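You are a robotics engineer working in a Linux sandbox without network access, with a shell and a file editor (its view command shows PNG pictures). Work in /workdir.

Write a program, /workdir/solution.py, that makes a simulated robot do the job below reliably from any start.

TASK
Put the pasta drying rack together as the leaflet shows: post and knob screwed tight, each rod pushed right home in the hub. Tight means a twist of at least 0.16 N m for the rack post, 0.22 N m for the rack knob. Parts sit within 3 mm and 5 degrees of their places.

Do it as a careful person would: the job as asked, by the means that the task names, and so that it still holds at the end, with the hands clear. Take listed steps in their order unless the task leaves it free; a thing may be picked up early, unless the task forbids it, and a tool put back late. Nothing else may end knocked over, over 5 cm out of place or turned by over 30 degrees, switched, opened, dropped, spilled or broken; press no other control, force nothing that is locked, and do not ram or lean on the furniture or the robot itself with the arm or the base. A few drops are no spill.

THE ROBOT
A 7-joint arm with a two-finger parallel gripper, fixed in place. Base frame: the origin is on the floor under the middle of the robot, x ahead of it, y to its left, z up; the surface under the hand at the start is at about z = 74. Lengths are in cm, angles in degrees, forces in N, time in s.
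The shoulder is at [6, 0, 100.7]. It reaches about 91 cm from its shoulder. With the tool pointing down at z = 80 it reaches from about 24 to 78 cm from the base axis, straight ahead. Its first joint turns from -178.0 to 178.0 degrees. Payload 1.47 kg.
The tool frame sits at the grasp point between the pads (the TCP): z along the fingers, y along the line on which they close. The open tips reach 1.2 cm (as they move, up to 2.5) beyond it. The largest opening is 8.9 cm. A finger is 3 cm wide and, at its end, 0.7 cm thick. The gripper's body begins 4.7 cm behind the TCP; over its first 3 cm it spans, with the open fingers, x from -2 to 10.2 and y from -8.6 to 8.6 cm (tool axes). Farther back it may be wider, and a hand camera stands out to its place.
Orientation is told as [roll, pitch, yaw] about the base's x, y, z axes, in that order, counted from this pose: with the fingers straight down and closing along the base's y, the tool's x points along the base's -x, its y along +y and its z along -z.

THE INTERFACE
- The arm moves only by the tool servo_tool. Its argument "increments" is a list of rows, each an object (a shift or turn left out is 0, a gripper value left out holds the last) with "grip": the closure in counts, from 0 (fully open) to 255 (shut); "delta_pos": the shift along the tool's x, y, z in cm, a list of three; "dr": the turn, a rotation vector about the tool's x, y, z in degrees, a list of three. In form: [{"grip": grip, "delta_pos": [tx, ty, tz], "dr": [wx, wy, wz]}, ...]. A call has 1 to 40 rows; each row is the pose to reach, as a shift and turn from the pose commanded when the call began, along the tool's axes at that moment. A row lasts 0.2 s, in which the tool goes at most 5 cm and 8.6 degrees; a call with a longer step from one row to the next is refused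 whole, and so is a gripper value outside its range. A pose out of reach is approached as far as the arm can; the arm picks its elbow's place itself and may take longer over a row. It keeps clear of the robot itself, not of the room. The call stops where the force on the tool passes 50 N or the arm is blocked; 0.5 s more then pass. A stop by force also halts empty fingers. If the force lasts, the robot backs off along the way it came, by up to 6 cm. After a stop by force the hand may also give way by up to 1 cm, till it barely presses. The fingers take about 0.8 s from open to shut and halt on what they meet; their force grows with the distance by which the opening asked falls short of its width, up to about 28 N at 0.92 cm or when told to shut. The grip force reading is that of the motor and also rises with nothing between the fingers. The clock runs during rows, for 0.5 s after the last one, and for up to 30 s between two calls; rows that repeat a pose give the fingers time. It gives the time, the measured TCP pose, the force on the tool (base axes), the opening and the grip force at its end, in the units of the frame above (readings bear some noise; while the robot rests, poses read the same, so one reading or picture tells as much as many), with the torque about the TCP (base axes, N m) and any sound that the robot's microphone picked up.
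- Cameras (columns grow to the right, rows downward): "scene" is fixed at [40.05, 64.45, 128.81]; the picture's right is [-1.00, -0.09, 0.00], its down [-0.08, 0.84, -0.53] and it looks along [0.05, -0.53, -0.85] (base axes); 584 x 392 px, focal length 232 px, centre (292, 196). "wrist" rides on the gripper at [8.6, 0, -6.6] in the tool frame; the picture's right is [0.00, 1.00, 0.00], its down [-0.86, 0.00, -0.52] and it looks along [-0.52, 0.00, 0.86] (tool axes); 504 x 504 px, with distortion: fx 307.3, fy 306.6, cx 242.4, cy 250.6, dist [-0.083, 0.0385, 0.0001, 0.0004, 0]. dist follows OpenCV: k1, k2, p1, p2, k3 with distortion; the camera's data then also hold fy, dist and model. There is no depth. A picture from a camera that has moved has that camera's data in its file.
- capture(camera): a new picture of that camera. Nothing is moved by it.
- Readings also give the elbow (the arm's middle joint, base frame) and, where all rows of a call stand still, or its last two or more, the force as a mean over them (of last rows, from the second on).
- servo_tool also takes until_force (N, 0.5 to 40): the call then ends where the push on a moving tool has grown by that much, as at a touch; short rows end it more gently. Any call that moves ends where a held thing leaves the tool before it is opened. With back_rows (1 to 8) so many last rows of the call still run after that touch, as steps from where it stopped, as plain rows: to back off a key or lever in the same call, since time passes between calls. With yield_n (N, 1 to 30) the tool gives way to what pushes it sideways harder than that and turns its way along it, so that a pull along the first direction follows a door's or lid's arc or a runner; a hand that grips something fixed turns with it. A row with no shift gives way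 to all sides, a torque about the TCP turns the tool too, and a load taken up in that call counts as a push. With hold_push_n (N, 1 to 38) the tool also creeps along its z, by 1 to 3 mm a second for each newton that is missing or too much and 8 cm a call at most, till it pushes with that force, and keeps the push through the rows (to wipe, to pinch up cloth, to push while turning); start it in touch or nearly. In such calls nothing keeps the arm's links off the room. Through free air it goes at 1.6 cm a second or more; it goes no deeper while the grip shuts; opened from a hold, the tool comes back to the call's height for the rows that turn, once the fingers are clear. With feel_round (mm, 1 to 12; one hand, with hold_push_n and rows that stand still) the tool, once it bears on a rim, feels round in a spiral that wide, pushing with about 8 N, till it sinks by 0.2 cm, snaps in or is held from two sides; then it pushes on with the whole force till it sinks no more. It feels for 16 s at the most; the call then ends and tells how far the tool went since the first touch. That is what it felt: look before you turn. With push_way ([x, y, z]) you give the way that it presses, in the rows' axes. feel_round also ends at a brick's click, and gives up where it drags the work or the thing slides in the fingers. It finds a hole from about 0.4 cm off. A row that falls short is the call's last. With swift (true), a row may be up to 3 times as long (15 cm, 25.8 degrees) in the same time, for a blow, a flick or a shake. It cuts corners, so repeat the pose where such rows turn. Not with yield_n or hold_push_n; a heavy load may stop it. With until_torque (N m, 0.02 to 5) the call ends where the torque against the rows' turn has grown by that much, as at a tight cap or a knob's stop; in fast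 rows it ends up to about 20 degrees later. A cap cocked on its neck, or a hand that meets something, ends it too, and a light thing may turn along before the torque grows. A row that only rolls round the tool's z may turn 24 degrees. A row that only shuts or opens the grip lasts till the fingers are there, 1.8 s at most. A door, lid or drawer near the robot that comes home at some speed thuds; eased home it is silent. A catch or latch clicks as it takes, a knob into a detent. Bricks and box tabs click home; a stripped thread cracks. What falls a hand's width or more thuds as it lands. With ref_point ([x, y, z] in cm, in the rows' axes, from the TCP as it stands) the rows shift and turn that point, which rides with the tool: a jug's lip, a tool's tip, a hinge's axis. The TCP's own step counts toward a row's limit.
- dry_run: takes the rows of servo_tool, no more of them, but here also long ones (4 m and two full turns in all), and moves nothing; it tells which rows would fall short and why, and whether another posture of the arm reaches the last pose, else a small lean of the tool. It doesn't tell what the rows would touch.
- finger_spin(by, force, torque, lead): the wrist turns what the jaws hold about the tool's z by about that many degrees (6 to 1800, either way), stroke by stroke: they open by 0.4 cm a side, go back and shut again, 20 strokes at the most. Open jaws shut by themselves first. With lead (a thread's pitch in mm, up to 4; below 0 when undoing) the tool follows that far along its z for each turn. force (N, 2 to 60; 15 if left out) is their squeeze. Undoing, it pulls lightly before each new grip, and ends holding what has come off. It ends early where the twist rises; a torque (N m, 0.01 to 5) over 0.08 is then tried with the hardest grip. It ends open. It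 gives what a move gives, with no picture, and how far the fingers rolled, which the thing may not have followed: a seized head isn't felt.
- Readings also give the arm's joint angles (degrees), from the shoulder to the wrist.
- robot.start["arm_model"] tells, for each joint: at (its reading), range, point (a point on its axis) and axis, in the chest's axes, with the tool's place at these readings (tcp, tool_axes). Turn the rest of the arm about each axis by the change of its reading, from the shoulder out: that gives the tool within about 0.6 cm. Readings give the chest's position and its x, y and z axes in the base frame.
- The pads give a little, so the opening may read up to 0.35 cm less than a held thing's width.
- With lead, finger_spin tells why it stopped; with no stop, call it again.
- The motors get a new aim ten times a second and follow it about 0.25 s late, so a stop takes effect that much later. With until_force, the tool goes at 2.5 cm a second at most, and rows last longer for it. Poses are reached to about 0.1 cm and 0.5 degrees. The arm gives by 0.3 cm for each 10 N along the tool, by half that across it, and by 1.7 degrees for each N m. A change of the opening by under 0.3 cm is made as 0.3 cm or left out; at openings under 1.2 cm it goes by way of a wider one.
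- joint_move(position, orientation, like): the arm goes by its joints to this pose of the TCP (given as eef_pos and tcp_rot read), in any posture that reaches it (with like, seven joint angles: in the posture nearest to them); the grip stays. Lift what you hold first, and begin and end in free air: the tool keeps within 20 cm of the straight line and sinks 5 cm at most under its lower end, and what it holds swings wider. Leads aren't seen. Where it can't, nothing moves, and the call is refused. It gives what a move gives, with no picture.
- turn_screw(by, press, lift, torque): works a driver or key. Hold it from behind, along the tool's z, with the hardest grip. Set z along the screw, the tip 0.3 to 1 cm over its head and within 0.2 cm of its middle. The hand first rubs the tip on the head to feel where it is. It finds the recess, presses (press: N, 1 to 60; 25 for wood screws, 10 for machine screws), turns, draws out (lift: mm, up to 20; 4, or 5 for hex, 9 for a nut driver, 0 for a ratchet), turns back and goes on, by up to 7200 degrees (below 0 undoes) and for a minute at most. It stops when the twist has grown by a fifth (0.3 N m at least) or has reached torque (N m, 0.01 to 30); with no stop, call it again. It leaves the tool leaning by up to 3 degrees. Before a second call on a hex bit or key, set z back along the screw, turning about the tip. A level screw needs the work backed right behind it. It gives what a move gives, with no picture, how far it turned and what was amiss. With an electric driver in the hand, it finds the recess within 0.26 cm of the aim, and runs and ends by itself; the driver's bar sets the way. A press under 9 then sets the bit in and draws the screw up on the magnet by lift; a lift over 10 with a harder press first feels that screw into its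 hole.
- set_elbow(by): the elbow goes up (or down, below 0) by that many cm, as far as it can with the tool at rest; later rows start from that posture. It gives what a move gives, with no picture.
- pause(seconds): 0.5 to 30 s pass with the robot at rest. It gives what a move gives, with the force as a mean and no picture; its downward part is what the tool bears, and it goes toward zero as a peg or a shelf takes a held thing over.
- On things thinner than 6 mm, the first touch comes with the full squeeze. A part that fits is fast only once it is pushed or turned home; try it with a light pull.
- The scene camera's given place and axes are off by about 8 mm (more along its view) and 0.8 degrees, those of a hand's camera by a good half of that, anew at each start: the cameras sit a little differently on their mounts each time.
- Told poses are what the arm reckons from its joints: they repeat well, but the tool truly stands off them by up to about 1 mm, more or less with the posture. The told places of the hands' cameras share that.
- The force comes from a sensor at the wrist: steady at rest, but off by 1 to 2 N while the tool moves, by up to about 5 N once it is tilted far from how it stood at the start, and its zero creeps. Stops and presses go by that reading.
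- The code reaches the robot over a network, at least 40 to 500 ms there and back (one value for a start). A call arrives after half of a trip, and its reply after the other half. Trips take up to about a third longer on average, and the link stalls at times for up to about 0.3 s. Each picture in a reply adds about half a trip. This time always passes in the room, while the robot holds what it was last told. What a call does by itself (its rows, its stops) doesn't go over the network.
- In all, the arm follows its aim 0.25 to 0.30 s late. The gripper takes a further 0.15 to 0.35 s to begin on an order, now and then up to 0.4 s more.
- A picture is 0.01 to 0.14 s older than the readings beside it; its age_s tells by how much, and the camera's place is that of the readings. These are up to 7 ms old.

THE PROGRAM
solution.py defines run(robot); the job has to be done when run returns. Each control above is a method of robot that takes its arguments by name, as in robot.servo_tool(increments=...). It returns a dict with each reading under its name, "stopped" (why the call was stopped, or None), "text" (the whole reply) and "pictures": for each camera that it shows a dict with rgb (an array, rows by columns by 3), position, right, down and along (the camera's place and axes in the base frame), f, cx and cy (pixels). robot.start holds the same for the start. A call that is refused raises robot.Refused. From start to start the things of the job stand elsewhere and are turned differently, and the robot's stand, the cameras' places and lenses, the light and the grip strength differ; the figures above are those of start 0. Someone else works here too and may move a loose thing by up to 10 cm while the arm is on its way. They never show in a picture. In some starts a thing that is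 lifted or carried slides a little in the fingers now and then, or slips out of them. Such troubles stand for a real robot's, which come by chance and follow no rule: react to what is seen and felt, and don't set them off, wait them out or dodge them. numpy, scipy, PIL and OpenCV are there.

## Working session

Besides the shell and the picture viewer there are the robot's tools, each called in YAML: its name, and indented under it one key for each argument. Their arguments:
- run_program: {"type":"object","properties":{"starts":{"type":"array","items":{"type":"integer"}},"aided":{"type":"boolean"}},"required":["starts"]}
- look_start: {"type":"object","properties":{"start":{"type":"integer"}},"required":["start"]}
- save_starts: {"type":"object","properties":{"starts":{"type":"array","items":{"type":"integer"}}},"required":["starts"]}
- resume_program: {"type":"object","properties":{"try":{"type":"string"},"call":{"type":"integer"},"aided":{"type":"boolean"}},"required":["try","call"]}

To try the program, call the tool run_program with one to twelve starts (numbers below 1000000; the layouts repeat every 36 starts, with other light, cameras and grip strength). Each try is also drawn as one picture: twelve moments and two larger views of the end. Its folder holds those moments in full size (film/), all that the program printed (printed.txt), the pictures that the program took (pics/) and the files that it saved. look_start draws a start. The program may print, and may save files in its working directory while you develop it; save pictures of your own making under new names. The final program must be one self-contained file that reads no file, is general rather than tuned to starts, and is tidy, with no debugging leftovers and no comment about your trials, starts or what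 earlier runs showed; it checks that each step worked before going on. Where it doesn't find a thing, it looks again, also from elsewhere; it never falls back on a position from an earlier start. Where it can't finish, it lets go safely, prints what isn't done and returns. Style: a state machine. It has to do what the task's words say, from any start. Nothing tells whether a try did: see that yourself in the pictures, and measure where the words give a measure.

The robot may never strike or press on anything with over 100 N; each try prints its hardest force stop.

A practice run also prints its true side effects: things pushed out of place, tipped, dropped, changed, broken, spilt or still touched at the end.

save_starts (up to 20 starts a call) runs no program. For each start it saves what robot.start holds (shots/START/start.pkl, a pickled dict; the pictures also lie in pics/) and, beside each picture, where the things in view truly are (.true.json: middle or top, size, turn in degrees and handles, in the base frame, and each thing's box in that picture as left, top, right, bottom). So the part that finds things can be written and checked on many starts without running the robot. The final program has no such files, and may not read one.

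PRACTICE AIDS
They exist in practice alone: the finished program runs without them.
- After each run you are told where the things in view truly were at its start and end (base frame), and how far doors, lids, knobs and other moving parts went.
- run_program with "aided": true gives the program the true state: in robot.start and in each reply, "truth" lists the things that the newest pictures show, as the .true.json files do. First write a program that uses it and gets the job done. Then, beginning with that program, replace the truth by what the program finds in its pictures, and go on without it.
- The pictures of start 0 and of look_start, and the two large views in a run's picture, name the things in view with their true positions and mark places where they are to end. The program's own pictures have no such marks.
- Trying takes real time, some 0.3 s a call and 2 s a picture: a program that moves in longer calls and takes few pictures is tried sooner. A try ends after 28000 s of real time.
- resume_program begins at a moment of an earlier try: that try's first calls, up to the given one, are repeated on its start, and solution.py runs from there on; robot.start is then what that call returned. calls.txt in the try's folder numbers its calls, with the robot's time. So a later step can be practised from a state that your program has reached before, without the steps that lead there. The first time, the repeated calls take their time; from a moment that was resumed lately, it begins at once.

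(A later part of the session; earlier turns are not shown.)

```bash
cd /workdir; ls; wc -l src/*; cat tmp/build.sh; cat src/a_geom.py src/b_things.py
```

```text
pics
runs
shots
solution.py
src
start0
tmp
  173 src/a_geom.py
  159 src/b_things.py
  211 src/c_see.py
  182 src/d_survey.py
  106 src/e_arm.py
   25 src/ex1.py
   25 src/ex10.py
    8 src/ex11.py
   20 src/ex2.py
   19 src/ex3.py
   14 src/ex4.py
   13 src/ex5.py
   13 src/ex6.py
   24 src/ex7.py
   26 src/ex8.py
   16 src/ex9.py
   41 src/ex_arm.py
  177 src/f_plan.py
  405 src/g_job.py
   58 src/lib0.py
   80 src/z_debug.py
 1795 total
#!/bin/bash
# build.sh [extra files]: practice build
cd /workdir && cat src/[a-h]_*.py src/z_debug.py "$@" > solution.py && python3 -c "import ast;ast.parse(open('solution.py').read())" && wc -l solution.py
from dataclasses import dataclass
from enum import Enum, auto
from itertools import product

import cv2
import numpy as np
from scipy.ndimage import correlate1d, gaussian_filter1d
from scipy.spatial.transform import Rotation

UP = np.array([0.0, 0.0, 1.0])
TOOL_DOWN = np.diag([-1.0, 1.0, -1.0])


def unit(v):
    v = np.asarray(v, float)
    return v / np.maximum(np.linalg.norm(v, axis=-1, keepdims=True), 1e-12)


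def norm(v):
    return np.linalg.norm(v, axis=-1)


def heading(degrees):
    a = np.radians(degrees)
    return np.stack([np.cos(a), np.sin(a), 0 * a], axis=-1)


def bearing(v):
    return float(np.degrees(np.arctan2(v[1], v[0])))


def angle_between(a, b):
    return float(np.degrees(np.arccos(np.clip(unit(a) @ unit(b), -1, 1))))


def rotation(vector):
    return Rotation.from_rotvec(np.array(vector, float), degrees=True).as_matrix()


def rotation_vector(matrix):
    return Rotation.from_matrix(matrix).as_rotvec(degrees=True)


def swing(a, b):
    """The least rotation that takes direction a to direction b."""
    return rotation(unit(np.cross(a, b)) * angle_between(a, b))


def axes(z, x=(1.0, 0.13, 0.07)):
    """Axes with the given z and with x as near to the given one as can be."""
    z, x = unit(z), np.asarray(x, float)
    x = unit(x - z * (x @ z))
    return np.column_stack([x, np.cross(z, x), z])


class Pose:
    """A place p with axes R."""

    def __init__(self, p=(0, 0, 0), R=np.eye(3)):
        self.p, self.R = np.array(p, float), np.array(R, float)
        self.x, self.y, self.z = self.R.T

    def __matmul__(self, other):
        return Pose(self.p + self.R @ other.p, self.R @ other.R)

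    def __call__(self, points):
        return np.asarray(points, float) @ self.R.T + self.p

    def local(self, points):
        return (np.asarray(points, float) - self.p) @ self.R

    def inverse(self):
        return Pose(-self.p @ self.R, self.R.T)

    def shifted(self, shift):
        return Pose(self.p + shift, self.R)

    def turned(self, R, about=None):
        about = self.p if about is None else about
        return Pose(about + R @ (self.p - about), R @ self.R)

    def gap_to(self, other):
        return norm(other.p - self.p), norm(rotation_vector(self.R.T @ other.R))

    def steps_to(self, other, shift, turn):
        """Poses along the straight way to other, at most shift and turn apart."""
        w = rotation_vector(self.R.T @ other.R)
        n = max(1, int(np.ceil(max(norm(other.p - self.p) / shift, norm(w) / turn))))
        return [Pose(self.p + (other.p - self.p) * k / n, self.R @ rotation(w * k / n))
                for k in range(1, n + 1)]


class Kinematics:
    """Forward and inverse kinematics of the arm, for many postures at once."""
    EASY = np.array([[-100, -60, -30, 48, -110, -45, -120], [100, 75, 30, 138, 110, 110, 120]])
    LIMITS = np.array([[-165, -100, -100, 31, -165, -70, -160], [165, 100, 100, 158, 165, 130, 160]])

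    def __init__(self, start):
        model = start["arm_model"]
        chest = np.array(start["chest position"], float)
        self.at = np.array(model["at"], float)
        self.points = np.array(model["point"], float) + chest
        self.axes = unit(model["axis"])
        self.tcp = np.array(model["tcp"], float) + chest
        self.tool = Rotation.from_matrix(np.array(model["tool_axes"], float).T).as_matrix()
        self.cross = np.array([np.cross(a, np.eye(3)).T for a in self.axes])
        self.shoulder = self.points[1]

    def forward(self, q):
        """Tool places, tool axes, joint points and joint axes for postures q."""
        turn = np.radians(np.atleast_2d(q) - self.at)[:, :, None, None]
        R = np.tile(np.eye(3), (len(turn), 1, 1))
        t = np.zeros((len(turn), 3))
        points, directions = [], []
        for j, K in enumerate(self.cross):
            points.append(R @ self.points[j] + t)
            directions.append(R @ self.axes[j])
            R = R @ (np.eye(3) + np.sin(turn[:, j]) * K + (1 - np.cos(turn[:, j])) * (K @ K))
            t = points[-1] - R @ self.points[j]
        return R @ self.tcp + t, R @ self.tool, np.stack(points, 1), np.stack(directions, 1)

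    def inverse(self, poses, seeds, rounds=30):
        """Postures near the seeds that reach the poses, and the strain of each."""
        p, R = np.array([pose.p for pose in poses]), np.array([pose.R for pose in poses])
        q = np.array(seeds, float)
        facing = self.forward(q)[1].transpose(0, 2, 1) @ R
        q[:, 6] += np.degrees(np.arctan2(facing[:, 1, 0] - facing[:, 0, 1], facing[:, 0, 0] + facing[:, 1, 1]))
        ease = np.array([1, 1, 0.35, 1, 1, 1, 1.0])
        reached = np.zeros(len(q), bool)
        for _ in range(rounds):
            todo = np.flatnonzero(~reached)
            if not len(todo):
                break
            at, facing, points, directions = self.forward(q[todo])
            twist = Rotation.from_matrix(R[todo] @ facing.transpose(0, 2, 1)).as_rotvec()
            error = np.hstack([(p[todo] - at) / 30, twist])
            reached[todo] = norm(error) < 1e-3
            J = np.concatenate([np.cross(directions, at[:, None] - points) / 30, directions], 2)
            J = J.transpose(0, 2, 1) * ease
            damping = (1e-4 + 0.05 * (error ** 2).sum(1))[:, None, None] * np.eye(6)
            Jt = J.transpose(0, 2, 1)
            step = (Jt @ np.linalg.solve(J @ Jt + damping, error[:, :, None]))[:, :, 0] * ease
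            q[todo] += np.degrees(step / np.maximum(1, np.abs(step).max(1, keepdims=True) / 0.5))
            q[:, 3] = np.clip(q[:, 3], 25, 175)
        q = (q + 180) % 360 - 180
        return q, np.where(reached, self.strain(q), np.inf)

    def strain(self, q):
        """A cost that grows as joints leave their easy range, and is infinite past their limits."""
        over = np.maximum((self.EASY[0] - q) / (self.EASY[0] - self.LIMITS[0]),
                          (q - self.EASY[1]) / (self.LIMITS[1] - self.EASY[1]))
        strain = 2 * (np.maximum(over, 0) ** 2).sum(-1) + np.exp(-(q[..., 5] / 15) ** 2)
        return np.where(over.max(-1) > 1, np.inf, strain + np.abs(q[..., 2]) / 100 + np.abs(q[..., 6]) / 600)

    def postures(self, poses):
        """The easiest posture for each pose, and its strain."""
        wrists = ((0, 0, 75), (0, 0, -35), (0, 75, 60), (0, -75, 60), (40, 0, 75), (-40, 0, 75))
        seeds = [[bearing(pose.p - 20 * pose.z - self.shoulder), 5, j3, 90, j5, j6, 0]
                 for pose in poses for j3, j5, j6 in wrists]
        q, strain = self.inverse([pose for pose in poses for _ in wrists], seeds)
        best = np.argmin(strain.reshape(len(poses), -1), axis=1) + np.arange(len(poses)) * len(wrists)
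        return q[best], strain[best]

    def pose(self, q):
        p, R = self.forward(q)[:2]
        return Pose(p[0], R[0])

    def balls(self, q, carried):
        """Centres and radii of balls that fill the forearm and what it carries (tool frame)."""
        p, R, points, directions = self.forward(q)
        forearm = points[:, 5:6] - directions[:, 4:5] * np.array([0, 9, 18, 27])[:, None]
        hand = p[:, None] + carried[:, :3] @ R.transpose(0, 2, 1)
        return np.concatenate([forearm, hand], 1), np.r_[8.0, 6.5, 6.0, 6.0, carried[:, 3]]


TABLE = 74.0
BOARD = TABLE + 0.9


@dataclass(eq=False)
class Shape:
    """A turned part: drums (low, high, radius, rounding) along its z, from its underside."""
    name: str
    drums: tuple
    wooden: bool = True

    def __post_init__(self):
        self.length = max(drum[1] for drum in self.drums)
        self.radius = max(drum[2] for drum in self.drums)


FOOT = Shape("foot", ((0, 3.5, 9.0, 0.3), (3.5, 5.0, 0.4, 0.05)), wooden=False)
POST = Shape("post", ((0, 18.0, 1.5, 0.15), (17, 22.25, 0.7, 0.1), (22, 23.6, 0.4, 0.05)))
HUB = Shape("hub", ((0, 2.55, 4.2, 0.2), (2, 4.4, 1.92, 0.2)))
KNOB = Shape("knob", ((0, 2, 1.2, 0.1), (1.25, 3.6, 1.7, 0.7)))
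ROD = Shape("rod", ((0, 17.0, 0.5, 0.1),))
CUP = Shape("cup", ((0, 3.0, 2.5, 0.05),), wooden=False)
SHOULDER = Shape("shoulder", ((0, 40.0, 8.0, 4.0),), wooden=False)


class Thing:
    """A shape in a pose; support tells how much of its outline the pictures bore out."""

    def __init__(self, shape, pose, support=0.0):
        self.shape, self.pose, self.support = shape, pose, support
        self.middle = pose.p + pose.z * shape.length / 2
        self.bound = np.hypot(shape.length / 2, shape.radius)

    @classmethod
    def around(cls, shape, middle, axis=UP):
        return cls(shape, Pose(middle - unit(axis) * shape.length / 2, axes(axis)))

    def carried(self, frame):
        return Thing(self.shape, frame @ self.pose, self.support)

    def distance(self, points):
        local = self.pose.local(points)
        r, h = np.hypot(local[..., 0], local[..., 1]), local[..., 2]
        nearest = np.inf
        for low, high, radius, rounding in self.shape.drums:
            a = r - radius + rounding
            b = np.abs(h - (low + high) / 2) - (high - low) / 2 + rounding
            gap = np.hypot(np.maximum(a, 0), np.maximum(b, 0)) + np.minimum(np.maximum(a, b), 0)
            nearest = np.minimum(nearest, gap - rounding)
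        return nearest

    def lowest(self):
        slope = self.pose.z[2]
        return self.pose.p[2] + min(
            min((low + rounding) * slope, (high - rounding) * slope) - rounding
            - (radius - rounding) * np.sqrt(max(0, 1 - slope ** 2))
            for low, high, radius, rounding in self.shape.drums)

    def resting(self, level):
        return Thing(self.shape, self.pose.shifted(UP * (level - self.lowest())))

    def balls(self):
        """Balls (x, y, z, radius) that fill the thing."""
        rows = []
        for low, high, radius, _ in self.shape.drums:
            r = min(radius, (high - low) / 2)
            ring = heading(np.arange(0, 360, 36)) * (radius - r) if radius > r else np.zeros((1, 3))
            for h in np.linspace(low + r, high - r, int((high - low) / max(r, 1.0))):
                rows += [[*point, r] for point in self.pose(ring + UP * h)]
        return np.array(rows)

    def outline(self, eye, spacing):
        """Points of the drums' outlines as seen from eye, their tangents and outward normals."""
        eye = self.pose.local(eye)
        away, toward = np.hypot(eye[0], eye[1]), bearing(eye)
        parts = []
        for low, high, radius, rounding in self.shape.drums:
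            r, low, high = radius - rounding, low + rounding, high - rounding
            out = heading(np.linspace(0, 360, max(24, int(6.3 * radius / spacing)), endpoint=False))
            for h, side in ((low, -1), (high, 1)):
                rim = out[(out @ eye > r) != (side * (eye[2] - h) > 0)]
                parts.append((rim * r + UP * h, np.cross(UP, rim), rim + UP * side, rounding))
            if away > r:
                h = np.arange(low + spacing / 2, high, spacing)[:, None]
                for side in heading(toward + np.degrees(np.arccos(r / away)) * np.array([1, -1])):
                    parts.append((side * r + UP * h, UP + 0 * h, side + 0 * h, rounding))
        points, tangents, outward = (np.vstack([part[k] for part in parts]) for k in range(3))
        normals = unit(np.cross(tangents, points - eye))
        normals *= np.sign((normals * outward).sum(1))[:, None]
        points += normals * np.concatenate([[part[3]] * len(part[0]) for part in parts])[:, None]
        return self.pose(points), tangents @ self.pose.R.T, normals @ self.pose.R.T


class Box:
    def __init__(self, frame, low, high):
        low, high = np.array(low, float), np.array(high, float)
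        self.pose, self.half = frame @ Pose((low + high) / 2), np.abs(high - low) / 2
        self.middle, self.bound = self.pose.p, norm(self.half)

    def distance(self, points):
        d = np.abs(self.pose.local(points)) - self.half
        return norm(np.maximum(d, 0)) + np.minimum(d.max(-1), 0)


class Leaflet:
    """A card on an easel; its pose is the middle of its lower edge, with x pointing behind it."""
    WIDTH, DEPTH, HEIGHT, LEAN = 42.0, 19.3, 26.5, 29.0

    def __init__(self, pose):
        self.pose, self.middle, self.bound = pose, pose([10, 0, 12]), 27.0

    def distance(self, points):
        x, y, z = np.moveaxis(self.pose.local(points), -1, 0)
        cos, sin, _ = heading(self.LEAN)
        sides = [z * sin - x * cos, x - self.DEPTH, z - self.HEIGHT, np.abs(y) - self.WIDTH / 2]
        return np.maximum.reduce(sides) - 0.6


def tip_depth(gap):
    """How far the finger tips stand beyond the TCP at an opening."""
    return np.sqrt(5.5 ** 2 - (gap / 2 - 0.895) ** 2) - 3.0


def finger_boxes(tool, gap):
    tip, y = tip_depth(gap), gap / 2
    boxes = [Box(tool, (-2, -7, -9), (2.2, 7, -4.2))]
    for side in (-1, 1):
        boxes += [Box(tool, (-1.5, side * y, tip), (1.5, side * (y + 0.7), tip - 1.9)),
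                  Box(tool, (-1.5, side * y, tip - 1.9), (1.5, side * (y + 1.4), tip - 4.0)),
                  Box(tool, (-1.8, side * (y + 0.3), tip - 4.0), (1.8, side * (y + 2.2), tip - 7))]
    return boxes


def hand_balls(gap):
    """Balls (x, y, z, radius) that fill the hand, its camera and the wrist, in the tool frame."""
    tip, y = tip_depth(gap), gap / 2
    rows = [[9, 0, -7.3, 3.5], [5.5, 0, -10.5, 3.5], [0, 0, -10.8, 4.6], [0, 0, -14, 5],
            [0, 0, -18, 5.5], [0, 0, -22, 6]]
    rows += [[0, across, -6.9, 2.4] for across in (-3.6, -1.2, 1.2, 3.6)]
    for side in (-1, 1):
        rows += [[x, side * (y + 0.35), tip - back, 0.35]
                 for x in (-1.2, -0.4, 0.4, 1.2) for back in (0.3, 1.2)]
        rows += [[x, side * (y + 0.7), tip - back, 0.7] for x in (-0.9, 0, 0.9) for back in (2.5, 3.6)]
        rows += [[x, side * (y + out), tip - back, 1.0]
                 for x in (-0.8, 0.8) for out, back in ((1.1, 4.6), (2.6, 6.1))]
    return np.array(rows)


def clearance(points, radii, bodies):
    """The least gap between balls (points [..., n, 3]) and the table or the bodies."""
    gap = (points[..., 2] - TABLE - radii).min(-1)
    flat = points.reshape(-1, 3)
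    low, high = flat.min(0), flat.max(0)
    for body in bodies:
        if norm(body.middle - np.clip(body.middle, low, high)) < body.bound + 10:
            gap = np.minimum(gap, (body.distance(points) - radii).min(-1))
    return gap
```

```bash
cd /workdir; cat src/c_see.py src/d_survey.py
```

```text
MOUNT = Pose([8.62, 0, -6.55], axes([-0.517, 0, 0.856], [0, 1, 0]))


def ramp(values, low, high):
    return np.clip((values - low) / (high - low), 0, 1)


class Camera:
    """What holds for all pictures of the hand camera: its error on the mount and colour cast."""

    def __init__(self):
        self.error = Pose()
        self.cast = np.zeros(3, np.float32)


class View:
    """A picture of the hand camera."""

    def __init__(self, camera, picture, tool, gap):
        self.camera, self.lens, self.gap = camera, picture, gap
        self.rgb = np.asarray(picture["rgb"], np.float32)
        facing = axes(picture["along"], picture["right"])
        self.tool = Pose(tool.p, facing @ MOUNT.R.T)
        self.fingers = finger_boxes(self.tool, gap)

    @property
    def pose(self):
        return self.tool @ MOUNT @ self.camera.error

    def project(self, points):
        local = self.pose.local(points)
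        depth = np.maximum(local[..., 2], 0.1)
        x, y = np.clip(local[..., 0] / depth, -2, 2), np.clip(local[..., 1] / depth, -2, 2)
        k1, k2, p1, p2 = self.lens["dist"][:4]
        r = x * x + y * y
        radial = 1 + k1 * r + k2 * r * r
        u = x * radial + 2 * p1 * x * y + p2 * (r + 2 * x * x)
        v = y * radial + 2 * p2 * x * y + p1 * (r + 2 * y * y)
        return np.stack([self.lens["f"] * u + self.lens["cx"],
                         self.lens["fy"] * v + self.lens["cy"]], -1)

    def framed(self, pixels, border=4):
        rows, columns = self.rgb.shape[:2]
        return ((pixels > border) & (pixels < np.array([columns, rows]) - 1 - border)).all(-1)

    def colours(self, pixels):
        return cv2.remap(self.rgb, pixels.astype(np.float32), None, cv2.INTER_LINEAR,
                         borderMode=cv2.BORDER_REPLICATE)

    def tints(self, rgb):
        """Warmth, greenness and lightness of colours, counted from those of the table."""
        r, g, b = np.moveaxis(np.log(rgb + 6) - self.camera.cast, -1, 0)
        return r - (g + b) / 2, g - (r + b) / 2, g

    def hidden(self, points, bodies, margin=0.1):
        """Which points have one of the bodies between them and the camera."""
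        eye = self.pose.p
        span, rays = norm(points - eye), unit(points - eye)
        hidden = np.zeros(len(points), bool)
        for body in bodies:
            along = rays @ (body.middle - eye)
            near = np.flatnonzero(~hidden & (norm(eye + rays * along[:, None] - body.middle)
                                             < body.bound + margin))
            t = along[near, None] + np.linspace(-1, 1, 25) * body.bound
            t = np.clip(t, 0, span[near, None] - 2 * margin - 0.3)
            hidden[near] = (body.distance(eye + rays[near, None] * t[..., None]) < margin).any(1)
        return hidden

    def edges(self, thing, reach, bodies):
        """For points of a thing's silhouette: the picture's edge within reach pixels of each."""
        eye = self.pose.p
        points, tangents, normals = thing.outline(eye, max(norm(thing.middle - eye), 10) / 70)
        outside = points + normals * norm(points - eye)[:, None] / 120
        pixels = self.project(points)
        keep = (self.framed(pixels) & ~self.hidden(outside, [*self.fingers, *bodies])
                & ~self.hidden(eye + (outside - eye) * 9, [thing], 0))
        if keep.sum() < 8:
            return None
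        points, tangents, normals, pixels = (a[keep] for a in (points, tangents, normals, pixels))
        along = unit(self.project(points + 0.01 * tangents) - pixels)
        across = along[:, ::-1] * [1, -1]
        gain = ((self.project(points + 0.01 * normals) - pixels) * across).sum(1) / 0.01
        across *= np.sign(gain)[:, None]

        step = max(0.5, reach / 12)
        s = np.arange(-reach - 5 * step, reach + 5.5 * step, step)
        line = pixels[:, None] + s[:, None] * across[:, None]
        rgb = sum(self.colours(line + k * along[:, None]) for k in (-1.5, 0, 1.5)) / 3
        slope = norm(gaussian_filter1d(rgb, 1.5, axis=1, order=1))
        before, at, after = slope[:, 4:-6], slope[:, 5:-5], slope[:, 6:-4]
        strength = at / (at + 4) * (at > 0.8) * (at >= before) * (at > after)
        if thing.shape.wooden:
            wood = ramp(self.tints(rgb)[0], 0.02, 0.25)
            strength *= ramp(wood[:, :-10], 0, 0.3) * (1 + 3 * ramp(wood[:, :-10] - wood[:, 10:], 0, 0.6))
        best = np.argmax(strength * np.exp(-0.5 * (s[5:-5] / reach) ** 2), axis=1)
        before, at, after, strength = (a[np.arange(len(best)), best] for a in (before, at, after, strength))
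        peak = 0.5 * (before - after) / np.minimum(before - 2 * at + after, -1e-6)
        offset = s[5 + best] + step * np.clip(peak, -0.5, 0.5)
        return Edges(points, normals * np.abs(gain)[:, None], across, offset, ramp(strength, 0, 0.5))


@dataclass
class Edges:
    points: np.ndarray
    gain: np.ndarray
    across: np.ndarray
    offset: np.ndarray
    weight: np.ndarray

    def slopes(self, centre, frame):
        """How the offsets change with a shift (cm) and a turn (degrees) about centre."""
        turning = np.radians(np.cross(self.points - centre, self.gain))
        return np.hstack([self.gain @ frame, turning @ frame])


def fit(thing, views, spread, frame=np.eye(3), reach=12.0, bodies=(), calibrate=False):
    """Move a thing till its silhouette lies on the edges in the views.

    spread says how far it may be off (shifts and turns along the axes of frame). With
    calibrate, the camera's error on its mount is found along with it.
    """
    spread = np.r_[spread, np.repeat([0.6, 1.0], 3) * (calibrate or 1e-4), 0.3, [0.7] * 2 * len(views)]
    moved = np.zeros(len(spread))
    for reach in np.maximum(3.0, reach * np.array([1, 1, 0.6, 0.35, 0.2, 0])[(0 if reach > 4 else 4):]):
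        blocks, seen = [], []
        for k, view in enumerate(views):
            edges = view.edges(thing, reach, bodies)
            if edges is not None:
                block = np.zeros((len(edges.offset), len(spread)))
                block[:, :6] = edges.slopes(thing.middle, frame)
                block[:, 6:12] = -edges.slopes(view.pose.p, view.pose.R)
                block[:, 12] = 1
                block[:, 13 + 2 * k:15 + 2 * k] = edges.across
                blocks.append(block)
                seen.append(edges)
        if not seen:
            return Thing(thing.shape, thing.pose)
        J = np.vstack(blocks)
        offset = np.concatenate([edges.offset for edges in seen])
        weight = np.concatenate([edges.weight for edges in seen])
        miss = offset
        for scale in np.geomspace(reach, max(0.5, reach / 8), 6):
            weighted = J.T * weight / (1 + (miss / scale) ** 2) / max(1.0, reach / 6) ** 2
            step = np.linalg.solve(weighted @ J + np.diag(spread ** -2), weighted @ offset - moved / spread ** 2)
            miss = offset - J @ step
        moved[:12] += step[:12]
        pose = thing.pose.turned(rotation(frame @ step[3:6]), thing.middle).shifted(frame @ step[:3])
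        borne = (weight > 0.3) & (np.abs(miss) < 1.0)
        ends = np.abs(unit(J[:, :3] @ frame.T) @ pose.z) > 0.5
        support = borne.mean()
        if thing.shape.length > 4 * thing.shape.radius and ends.any():
            support = 0.6 * support + 0.4 * borne[ends].mean()
        thing = Thing(thing.shape, pose, float(support))
        if calibrate:
            views[0].camera.error @= Pose(step[6:9], rotation(step[9:12]))
    return thing


ON_TABLE = [1.0, 1.0, 0.01, 0.01, 0.01, 0.01]
ANYHOW = [1.0, 1.0, 1.0, 8.0, 8.0, 8.0]
GOOD, FAIR = 0.8, 0.55


def track(thing, views, spread, frame=np.eye(3), reach=12.0, bodies=()):
    """Like fit, but where that fails it begins anew from places further off."""
    best = fit(thing, views, spread, frame, reach, bodies)
    shifts = [thing.pose.z * along for along in (1, -1, 2, -2, 3, -3)]
    shifts += [*(frame * np.minimum(spread[:3], 1.0)).T, *(-frame * np.minimum(spread[:3], 1.0)).T]
    for shift in shifts:
        if best.support < GOOD and 0.3 < norm(shift) and norm(shift @ frame / spread[:3]) < 3.5:
            other = fit(Thing(thing.shape, thing.pose.shifted(shift)), views, spread, frame, reach, bodies)
            best = other if other.support > best.support + 0.05 else best
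    return best


def identify(thing, views, bodies=()):
    """Find how a thing lies, from its rough place: upright, upside down or on its side."""
    best = fit(thing, views, ANYHOW, bodies=bodies)
    if thing.shape in (ROD, POST):
        return best if best.support > GOOD else track(best, views, ANYHOW, bodies=bodies)
    for axis in (UP, -UP, *heading(np.arange(0, 360, 45)), *(heading(np.arange(0, 360, 60)) - UP)):
        if best.support < 0.9:
            other = fit(Thing.around(thing.shape, thing.middle, axis), views, [1, 1, 1, 15, 15, 15], bodies=bodies)
            better = other.support > best.support + 0.02 and other.lowest() > TABLE - 0.4
            best = other if better else best
    return best


def hole_bearing(hub, views, bodies):
    """The bearing (0 to 60) of the holes in an upright hub's rim, and how clearly they show."""
    turns, heights = np.arange(0, 360, 0.5), np.linspace(-0.9, 0.9, 19)
    out = heading(turns)
    rim = hub.pose.p + UP * (HOLE_HEIGHT - SEATS[HUB]) + out * HUB.radius
    r = np.hypot(heights[:, None], np.radians(np.arange(-15, 15.1, 0.5)) * HUB.radius)
    inside, around = ramp(HOLE_RADIUS - r, -0.03, 0.06), (r > HOLE_RADIUS + 0.05) & (r < HOLE_RADIUS + 0.35)
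    pattern = around / around.sum() - inside / inside.sum()
    total, weights = 0, 1e-6
    for view in views:
        light = view.tints(view.colours(view.project(rim + UP * heights[:, None, None])))[2]
        dark = sum(correlate1d(row, part, mode="wrap") for row, part in zip(light, pattern))
        facing = (out * unit((view.pose.p - rim) * [1, 1, 0])).sum(1)
        seen = view.framed(view.project(rim), 20) & ~view.hidden(rim + out * 0.3, [*view.fingers, *bodies], 0.6)
        weight = gaussian_filter1d(ramp(facing, 0.55, 0.95) * seen, 6, mode="wrap").reshape(6, -1)
        total, weights = total + (dark.reshape(6, -1) * weight).sum(0), weights + weight.sum(0)
    score = total / weights
    peak = np.argmax(score)
    near = np.arange(-14, 15)
    share = np.maximum(0, score[(peak + near) % len(score)] - 0.4 * score[peak]) + 1e-9
    return (peak + near @ share / share.sum()) * 0.5, float(score[peak])


def rectangle(x0, x1, half_width):
    return np.array([[x0, -half_width], [x1, -half_width], [x1, half_width], [x0, half_width]])


def circle(radius):
    return heading(np.arange(0, 360, 10))[:, :2] * radius


class Overview:
    """The tints of the table as seen from straight above, put together from several views."""
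    STEP = 0.3
    CORNER = np.array([8.0, -66.0])

    def __init__(self, views, level, bodies=()):
        cells = np.stack(np.mgrid[:325, :490], -1) * self.STEP + self.CORNER
        self.points = np.dstack([cells, np.full(cells.shape[:2], level)])
        coarse = self.points[2::5, 2::5]
        total, weights = 0, 0
        for view in views:
            pixels = view.project(self.points)
            hidden = view.hidden(coarse.reshape(-1, 3), [*view.fingers, *bodies], 0.8)
            hidden = np.kron(hidden.reshape(coarse.shape[:2]), np.ones((5, 5), bool))
            weight = (view.framed(pixels) & ~hidden) * unit(view.pose.p - self.points)[..., 2] ** 24
            total = total + np.stack(view.tints(view.colours(pixels))) * weight
            weights = weights + weight
        self.seen = weights > 0
        self.warm, self.green, self.light = (self.blurred(t / np.maximum(weights, 1e-30), 0.25) for t in total)

    def blurred(self, image, size):
        return cv2.GaussianBlur(image.astype(np.float32), (0, 0), size / self.STEP)

    def room(self, mask):
        """For each cell of a mask, how far away its border is."""
        return cv2.distanceTransform(np.pad(mask, 1).astype(np.uint8), cv2.DIST_L2, 3)[1:-1, 1:-1] * self.STEP

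    def table_tints(self):
        """The commonest tints, which are those of the bare table."""
        tints = np.stack([self.warm, self.green, self.light], -1)[self.seen][::7]
        common = np.median(tints, axis=0)
        for limit in (0.1, 0.05, 0.03):
            common = np.median(tints[norm(tints[:, :2] - common[:2]) < limit], axis=0)
        return common

    def bare(self):
        """Where the table's top is seen with nothing on it."""
        plain = (self.blurred(self.warm - self.green, 0.4) < 0.06) & (np.abs(self.blurred(self.green, 0.6)) < 0.035)
        plain = self.room(self.seen & plain & (self.light > -0.9)) > 1.0
        _, labels, stats, _ = cv2.connectedComponentsWithStats(plain.astype(np.uint8))
        return labels == 1 + np.argmax(np.r_[stats[1:, cv2.CC_STAT_AREA], 0])

    def table(self):
        inside = np.zeros(self.seen.shape, np.uint8)
        cells = cv2.findNonZero(self.bare().astype(np.uint8))
        if cells is not None:
            cv2.fillConvexPoly(inside, cv2.convexHull(cells), 1)
        return inside > 0

    def rims(self, image, contrast, where):
        """A map whose sum over a shape tells how much of its rim lies on a drop in the image."""
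        slope = np.stack(np.gradient(self.blurred(image, 0.2)))
        slope *= (where & (self.room(self.seen) > 1)) / np.maximum(np.hypot(*slope), contrast * self.STEP)
        return -(np.gradient(slope[0], axis=0) + np.gradient(slope[1], axis=1)).astype(np.float32)

    def matches(self, rims, outline, angles=(0,)):
        """For each cell: how much of an outline is borne out there at best, and at which angle."""
        size = int(norm(outline).max() / self.STEP) + 2
        length = norm(outline - np.roll(outline, 1, axis=0)).sum() / self.STEP
        scores, turns = np.zeros_like(rims), np.zeros_like(rims)
        for angle in angles:
            corners = (outline @ rotation(UP * angle)[:2, :2].T / self.STEP + size)[:, ::-1]
            shape = np.zeros((2 * size + 1, 2 * size + 1), np.uint8)
            cv2.fillPoly(shape, [np.round(corners * 16).astype(np.int32)], 1, shift=4)
            score = cv2.filter2D(rims, -1, shape.astype(np.float32) / length, borderType=cv2.BORDER_CONSTANT)
            turns[score > scores] = angle
            scores = np.maximum(scores, score)
        return scores, turns

    def best(self, matches, least, taken=()):
        """The pose of the best match that lies in none of the things taken, if it is good enough."""
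        scores, turns = matches
        cells = np.argwhere(scores > least)
        for thing in taken:
            cells = cells[thing.distance(self.points[tuple(cells.T)] * [1, 1, 0] + UP * thing.middle[2]) > 0.45]
        if not len(cells):
            return None
        cell = tuple(cells[np.argmax(scores[tuple(cells.T)])])
        return Pose(self.points[cell], rotation(UP * turns[cell]))

    def cell(self, point):
        index = np.round((point[:2] - self.CORNER) / self.STEP).astype(int)
        return tuple(np.clip(index, 0, np.array(self.seen.shape) - 1))

    def paleness(self):
        return np.minimum(self.warm, 0.1) - 1.5 * self.green + 0.3 * self.light


POST_OUTLINE = np.array([[-11.8, -1.5], [6.2, -1.5], [6.2, -0.7], [10.5, -0.7],
                         [10.5, 0.7], [6.2, 0.7], [6.2, 1.5], [-11.8, 1.5]])
SEATS = {POST: 3.57, HUB: 21.57, KNOB: 25.97}
HOLE_HEIGHT, HOLE_RADIUS, HOLE_END = 22.87, 0.6, 1.4


class Scene:
    """What is known of the things on the table."""

    def __init__(self, shoulder):
        self.robot = Thing(SHOULDER, Pose(shoulder - UP * 32))
        self.foot = self.leaflet = self.overview = None
        self.stands, self.loose = [], []
        self.stack = []
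        self.hole_bearing = 0.0
        self.filled = set()

    def home(self, shape, hole=0):
        """A part in its place on the rack."""
        base = self.foot.pose.p
        if shape is not ROD:
            return Thing(shape, Pose(base + UP * SEATS[shape]))
        out = heading(self.hole_bearing + 60 * hole)
        return Thing(ROD, Pose(base + UP * HOLE_HEIGHT + out * HOLE_END, axes(out, UP)))

    def rack(self):
        return [self.home(shape) for shape in self.stack] + [self.home(ROD, hole) for hole in self.filled]

    def bodies(self, but=None):
        bodies = [self.robot, self.leaflet, self.foot, *self.stands, *self.loose, *self.rack()]
        return [body for body in bodies if body is not None and body is not but]

    def tall(self):
        return [body for body in (self.leaflet, *self.rack()) if body is not None]

    def read_surroundings(self, views):
        """Find the table, the leaflet, the boards and the foot."""
        warm, green, light = Overview(views, TABLE).table_tints()
        views[0].camera.cast += light + np.array([warm - green, 0, -warm - 2 * green]) * 2 / 3
        low = self.overview = Overview(views, TABLE + 0.6, self.rack())
        table = low.table()
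        self.top, low.table_room = low.room(~table) < 0.7, low.room(table)

        rims = low.rims(low.paleness(), 0.05, self.top)
        found = low.best(low.matches(rims, rectangle(0, 8, Leaflet.WIDTH / 2), range(-50, 51, 2)), 0.42)
        if found:
            self.leaflet = Leaflet(found.shifted(-0.6 * UP))

        rims = low.rims(low.green + 0.2 * low.light, 0.03, self.top)
        self.stands = []
        board = low.best(low.matches(rims, rectangle(-10, 10, 11.5), range(0, 180, 2)), 0.55)
        if board:
            self.stands += [Box(board, (-10, -11.5, -1), (10, 11.5, 0.3))]
            self.stands += [Box(board, (x - 0.5, -11, 0), (x + 0.5, 11, 2.0)) for x in (-5.5, 5.5)]
        board = low.best(low.matches(rims, rectangle(-14, 14, 6.5), range(0, 180, 2)), 0.55, self.stands[:1])
        if board:
            green = low.blurred(low.green, 1.0)
            end = max(board([[10, 0, 0.3], [-10, 0, 0.3]]), key=lambda point: green[low.cell(point)])
            cup = fit(Thing(CUP, Pose(end)), views, [0.4, 0.4, 0.01, 0.01, 0.01, 0.01], reach=5)
            self.stands += [Box(board, (-14.1, -6.6, -1), (14.1, 6.6, 0.3)), cup]

        high = Overview(views, TABLE + 3.4, [self.leaflet] if self.leaflet else [])
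        found = high.best(high.matches(high.rims(high.paleness(), 0.05, self.top), circle(FOOT.radius)), 0.6)
        if found:
            self.foot = fit(Thing(FOOT, Pose(found.p - 3.4 * UP)), views, ON_TABLE, bodies=self.rack())
        return found is not None

    def read_parts(self, views):
        """Find the parts that aren't on the rack yet."""
        over = Overview(views, TABLE + 2.4, self.tall())
        light = over.rims(ramp(over.warm, 0.03, 0.25), 0.3, self.top)
        dark = over.rims(ramp(over.warm, 0.15, 0.35) * ramp(-over.green, -0.05, 0), 0.4, self.top)
        self.loose = []
        for shape, rims, outline, angles in ((HUB, dark, circle(HUB.radius), [0]),
                                             (POST, light, POST_OUTLINE, range(0, 360, 4)),
                                             (ROD, light, rectangle(-8.5, 8.5, 0.5), range(0, 180, 3)),
                                             (KNOB, light, circle(KNOB.radius), [0])):
            missing = 6 - len(self.filled) if shape is ROD else int(shape not in self.stack)
            matches = over.matches(rims, outline, angles if missing else [])
            for _ in range(missing):
                found = over.best(matches, 0.3 if shape is HUB else 0.56, self.loose)
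                if found:
                    guess = Thing.around(shape, found.p, found.x if len(angles) > 1 else UP)
                    self.loose.append(identify(guess, views, self.tall()))
```

```bash
cd /workdir; cat src/e_arm.py src/f_plan.py
```

```text
class Setback(Exception):
    """A step didn't work; the message tells what was seen or felt."""


WIDE_OPEN = 8.9


class Arm:
    """The robot's controls, in terms of poses; load is the thing held, in the tool's frame."""

    def __init__(self, robot):
        self.robot, self.kinematics, self.camera = robot, Kinematics(robot.start), Camera()
        self.load, self.width = None, 0.0
        self.read(robot.start)

    def read(self, reply):
        turn = Rotation.from_euler("xyz", reply["tcp_rot"], degrees=True).as_matrix()
        self.pose = Pose(reply["eef_pos"], turn @ TOOL_DOWN)
        self.q = np.array(reply["joint angles"], float)
        self.gap = float(reply["finger_gap"])
        if self.load and self.gap < self.width - max(0.3, 0.3 * self.width):
            name, self.load = self.load.shape.name, None
            raise Setback(f"the {name} has left the fingers")
        return reply

    def call(self, control, **arguments):
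        try:
            return self.read(getattr(self.robot, control)(**arguments))
        except self.robot.Refused as refusal:
            raise Setback(f"{control} was refused: {refusal}") from None

    def look(self):
        picture = self.robot.capture(camera="wrist")["pictures"]["wrist"]
        return View(self.camera, picture, self.pose, self.gap)

    def held(self):
        return self.load.carried(self.pose)

    def follow(self, poses, **options):
        """Run through poses; tells whether the tool was stopped on the way."""
        for first in range(0, len(poses), 40):
            here = self.pose
            rows = [{"delta_pos": here.local(pose.p).tolist(), "dr": rotation_vector(here.R.T @ pose.R).tolist()}
                    for pose in poses[first:first + 40]]
            if self.call("servo_tool", increments=rows, **options)["stopped"]:
                return True
        return False

    def glide(self, pose, step=2.0):
        """Go straight to a pose through free air."""
        if self.follow(self.pose.steps_to(pose, step, 6.0)):
            raise Setback("the hand was stopped on its way")

    def feel(self, pose, force, step=0.1):
        """Go straight toward a pose till the push has grown by force; tells whether it has."""
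        return self.follow(self.pose.steps_to(pose, step, 2.0), until_force=force)

    def open(self, gap):
        self.load = None
        counts = int(np.clip(round((8.92 - gap) / 0.0351), 0, 255))
        self.call("servo_tool", increments=[{"grip": counts}])

    def shut(self):
        self.call("servo_tool", increments=[{"grip": 255}])

    def carried(self):
        balls = hand_balls(self.gap)
        return np.vstack([balls, self.load.balls()]) if self.load else balls

    def route(self, goal, bodies):
        """Postures by way of which the arm gets to the goal posture clear of the bodies."""
        carried = self.carried()

        def room(a, b, n):
            return clearance(*self.kinematics.balls(np.linspace(a, b, n), carried), bodies)

        def raised(q, lift, fold):
            return q + [0, np.clip(-85 - q[1], -lift, 0), 0, np.clip(fold, min(0, 35 - q[3]), max(0, 150 - q[3])), 0, 0, 0]

        ends = room(self.q, goal, 2)
        lifts = ((0, 0), (12, 0), (25, 0), (10, -20), (30, 20), (30, -25), (50, 25), (60, 0))
        routes = [[self.q, raised(self.q, *a), raised(goal, *b), goal] for a, b in product(lifts, lifts)]
        for route in sorted(routes, key=lambda route: np.abs(np.diff(route, axis=0)).sum()):
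            for a, b in zip(route, route[1:]):
                n = 2 + int(np.abs(b - a).max() / 2.5)
                path = np.linspace(a, b, n)
                needed = np.minimum(ends[0] - 0.3 + 0.1 * norm(path - self.q), ends[1] - 0.3 + 0.1 * norm(path - goal))
                if (room(a, b, n) < np.minimum(needed, 3.0)).any():
                    break
            else:
                return route
        raise Setback("no clear way is found for the arm")

    def travel(self, pose, posture, bodies):
        """Go by the joints to a pose in free air."""
        route = self.route(posture, bodies)
        for a, b in zip(route, route[1:]):
            pieces = int(np.ceil((np.abs(b - a) / [70, 45, 70, 60, 100, 70, 140]).max() - 1e-3))
            for q in np.linspace(a, b, pieces + 1)[1:]:
                aim = pose if np.allclose(q, posture) else self.kinematics.pose(q)
                angles = Rotation.from_matrix(aim.R @ TOOL_DOWN).as_euler("xyz", degrees=True)
                if self.call("joint_move", position=aim.p.tolist(), orientation=angles.tolist(),
                             like=q.tolist())["stopped"]:
                    raise Setback("the arm was stopped on its way")


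HOVER = 7.0


def tool_axes(yaw, tilt):
    """The tool pointing down with its camera toward yaw, then tilted toward that side."""
    return rotation(UP * yaw) @ rotation([0, -tilt, 0]) @ np.diag([1.0, -1.0, -1.0])


def looking_at(target, distance, yaw, tilt):
    R = tool_axes(yaw, tilt)
    return Pose(target - R @ MOUNT(unit([0, -0.12, 1]) * distance), R)


@dataclass
class Grip:
    """A way to hold a thing: the tool's pose in the thing's frame, up to a turn about its axis."""
    pose: Pose
    width: float
    opening: float
    cost: float

    def tools(self, thing):
        """The tool's poses for this grip, all round a thing."""
        frame = Pose(thing.pose.p, axes(thing.pose.z, UP + [1e-3, 0, 0]))
        turns = range(0, 360, 15) if abs(thing.pose.z[2]) > 0.7 else (0, 5, -5, 10, -10, 15, -15, 22, -22, 30, -30)
        return [frame @ self.pose.turned(rotation(UP * (turn + 180 * (self.pose.z[0] > 1e-6))), np.zeros(3))
                for turn in turns]


def grip_at(height, radius, lean, depth, aside=0.0, slack=1.6, cost=0.0):
    """lean is the angle from the thing's axis to the hand, above 0 with the camera toward its
    underside; the finger tips reach depth beyond the point of the axis at height."""
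    R = rotation([0, lean, 0]) @ np.diag([1.0, -1.0, -1.0])
    p = UP * height + R @ [aside, 0, depth - tip_depth(2 * radius)]
    return Grip(Pose(p, R), 2 * radius, min(2 * radius + slack, WIDE_OPEN), cost)


# Where the fingers may take each part: (low, high, radius, heights in the order of preference).
BANDS = {POST: [(0.2, 17.8, 1.5, (9.5, 11, 8, 12.5, 14, 6.5, 5, 15.5, 3))],
         HUB: [(2.6, 4.3, 1.92, (3.7,)), (0.2, 2.4, 4.2, (1.3,))],
         KNOB: [(1.85, 3.0, 1.7, (2.4,))],
         ROD: [(0.2, 16.8, 0.5, (8.5, 7.5, 9.5, 6.5, 10.5))]}
# The leans, with their costs, at which a part is put on the rack.
MOUNTING_LEANS = {POST: {55: 0, 45: 0.3, 65: 0.3},
                  HUB: {0: 0, 25: 1, -25: 1, 45: 2, 55: 2.5, 65: 3},
                  KNOB: {0: 0, 25: 0.5, -25: 0.5, 45: 0.7, 55: 0.8, 65: 1},
                  ROD: {-90: 0, -100: 0.3, -80: 0.3, -115: 0.8, -65: 0.8, -125: 1.5, 65: 3}}
ANY_LEAN = {side * lean: 0 for lean in (0, 25, 45, 65, 90, 115, 135, 155, 180) for side in (1, -1)}


def grips(shape, leans):
    """The grips that hold a shape well enough, the best first."""
    thing, found = Thing(shape, Pose()), []
    for low, high, radius, heights in BANDS[shape]:
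        line = np.linspace(low, high, int((high - low) * 20))[:, None] * UP
        fingers = hand_balls(2 * radius + 0.3)
        asides = (0,) if high - low > 5 else (0, -0.7, 0.7)
        for (rank, height), lean, depth, aside in product(enumerate(heights), leans, (1.15, 0.85, 0.55, 0.3), asides):
            grip = grip_at(height, radius, lean, depth, aside)
            x, _, z = grip.pose.local(line).T
            back = tip_depth(grip.width) - z
            hold = ((np.abs(x) < 1.35) & (back > 0.2) & (back < 3)).sum() / 20
            if hold >= 0.6 and (thing.distance(grip.pose(fingers[:, :3])) - fingers[:, 3]).min() > 0.1:
                cost = (leans[lean] + 0.15 * rank + 0.8 * (1.15 - depth) + 0.3 * abs(aside)
                        + max(0, min(2.0, high - low) - hold) + 2 * (radius > 4))
                found += [grip_at(height, radius, lean, depth, aside, slack, cost + extra)
                          for slack, extra in ((1.6, 0), (0.8, 0.5))]
    return sorted(found, key=lambda grip: grip.cost)


@dataclass
class Stop:
    """Where the tool takes or leaves a thing, and the pose and posture from which it gets there."""
    cost: float
    thing: Thing = None
    tool: Pose = None
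    hover: Pose = None
    posture: np.ndarray = None


class Planner:
    def __init__(self, kinematics, scene):
        self.kinematics, self.scene = kinematics, scene

    def stop(self, grip, things, bodies, way=None, limit=np.inf, room_needed=0.12):
        """The best stop for a grip on one of the things, given as (thing, cost).

        way(thing) is the shift by which the thing comes in; without it the open hand comes in
        along its fingers and lifts the thing.
        """
        options = [(thing, tool, cost) for thing, cost in things for tool in grip.tools(thing)
                   if tool.z[2] < -0.3 and norm(tool.p - 24.7 * tool.z - self.kinematics.shoulder) < 73]
        if not options:
            return Stop(np.inf)
        p, R = np.array([tool.p for _, tool, _ in options]), np.array([tool.R for _, tool, _ in options])
        back = -HOVER * R[:, :, 2]
        aside = np.array([way(thing) if way else 5 * UP for thing, _, _ in options])
        wide, narrow = hand_balls(grip.opening), hand_balls(grip.width)
        room = np.full(len(options), np.inf)
        for balls, shift in ((narrow, 0), (wide, 0), (wide, 0.3 * back), (wide, back), (narrow, 0.4 * aside), (narrow, aside)):
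            some = room > room_needed
            if some.any():
                points = (p + shift)[some, None] + balls[:, :3] @ R[some].transpose(0, 2, 1)
                room[some] = np.minimum(room[some], clearance(points, balls[:, 3], bodies))
        costs = (np.array([cost for _, _, cost in options]) + 2.0 * np.maximum(0, 0.5 - room)
                 + 2.0 * np.abs(R[:, 2, 1]) + 0.5 * (1 + R[:, 2, 2]))
        chosen = [k for k in np.argsort(costs) if room[k] > room_needed and costs[k] < limit][:60]
        if not chosen:
            return Stop(np.inf)
        tools = [options[k][1] for k in chosen]
        q, strain = self.kinematics.postures(tools)
        ends = [[tool.shifted(shift[k]) for tool, k in zip(tools, chosen)] for shift in (back, aside)]
        solved = [self.kinematics.inverse(poses, q) for poses in ends]
        for other, other_strain in solved:
            strain = np.maximum(strain, np.where(np.abs(other - q).max(1) < 50, other_strain, np.inf))
        points, radii = self.kinematics.balls(q, wide[:0])
        total = costs[chosen] + np.where(clearance(points, radii, bodies) > 1, strain, np.inf)
        k, end = np.argmin(total), int(way is not None)
        return Stop(total[k], options[chosen[k]][0], tools[k], ends[end][k], solved[end][0][k])

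    def move(self, thing, leans, places, way):
        """The best (grip, pick, place) that takes a loose thing to one of the places, if any."""
        bodies = self.scene.bodies(but=thing)
        either = [(thing, 0)] + [(Thing.around(ROD, thing.middle, -thing.pose.z), 0)] * (thing.shape is ROD)
        best, limit = None, 20.0
        for grip in grips(thing.shape, leans):
            if grip.cost > limit - 1.0:
                break
            pick = self.stop(grip, either, bodies, None, limit - grip.cost)
            if grip.cost + pick.cost < limit:
                place = self.stop(grip, places, bodies, way, limit - grip.cost - pick.cost)
                if grip.cost + pick.cost + place.cost < limit:
                    best, limit = (grip, pick, place), grip.cost + pick.cost + place.cost
        return best

    def rests(self, thing, upright):
        """Places on the bare table for a thing, as (thing, cost)."""
        over, bodies = self.scene.overview, self.scene.bodies(but=thing)
        spots = (over.points * [1, 1, 0] + UP * (TABLE + 1))[::8, ::8][over.room(over.bare())[::8, ::8] > 4]
        reach = norm((spots - self.kinematics.shoulder)[:, :2])
        room = np.min([body.distance(spots) for body in bodies], axis=0)
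        merit = np.minimum(room, 14) - 0.5 * np.maximum(0, np.abs(reach - 48) - 8) - 0.04 * norm(spots - thing.middle)
        places = []
        for _ in range(min(3, len(spots))):
            spot = spots[np.argmax(merit)]
            inward = bearing(self.kinematics.shoulder - spot)
            for turn in [0] if upright else range(-120, 121, 30):
                place = Thing.around(thing.shape, spot, UP if upright else heading(inward + turn)).resting(TABLE)
                balls = place.balls()
                if (all(over.table_room[over.cell(ball)] > 3 for ball in balls)
                        and clearance(balls[:, :3] + UP * 2, balls[:, 3], bodies) > 1.5):
                    places.append((place, (turn / 90) ** 2 + 0.1 * (14 - merit.max())))
            merit = np.where(norm(spots - spot) > 12, merit, -99)
        return places

    def vantages(self, target, distance, slant, count, bodies):
        """Tool poses, with postures, that show a point from sides as different as can be."""
        outward = bearing(target - self.kinematics.shoulder)
        poses = [looking_at(target, distance, outward + yaw, tilt)
                 for yaw in range(-140, 141, 20) for tilt in (-20, -5, 10, 25, 45, 60)]
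        q, strain = self.kinematics.postures(poses)
        room = clearance(*self.kinematics.balls(q, hand_balls(WIDE_OPEN)), bodies)
        eyes = np.array([pose(MOUNT.p) for pose in poses])
        rays = unit(eyes - target)
        sight = target + rays[:, None] * np.linspace(5, distance, 20)[:, None]
        blocked = clearance(sight, 0, [body for body in bodies if body.distance(target) > 0.5]) < 1.5
        cost = np.where(room > 3, strain + 3 * blocked + ((np.degrees(np.arccos(rays[:, 2])) - slant) / 15) ** 2, np.inf)
        sides = np.hstack([rays, 0.3 * np.array([pose.x for pose in poses])])
        chosen = []
        for _ in range(count):
            crowd = sum(4 * np.exp(-(norm(sides - sides[k]) / 0.6) ** 2) for k in chosen)
            if np.isfinite(cost.min()):
                chosen.append(int(np.argmin(cost + crowd)))
                cost[chosen[-1]] = np.inf
        return [(poses[k], q[k]) for k in sorted(chosen)]
```

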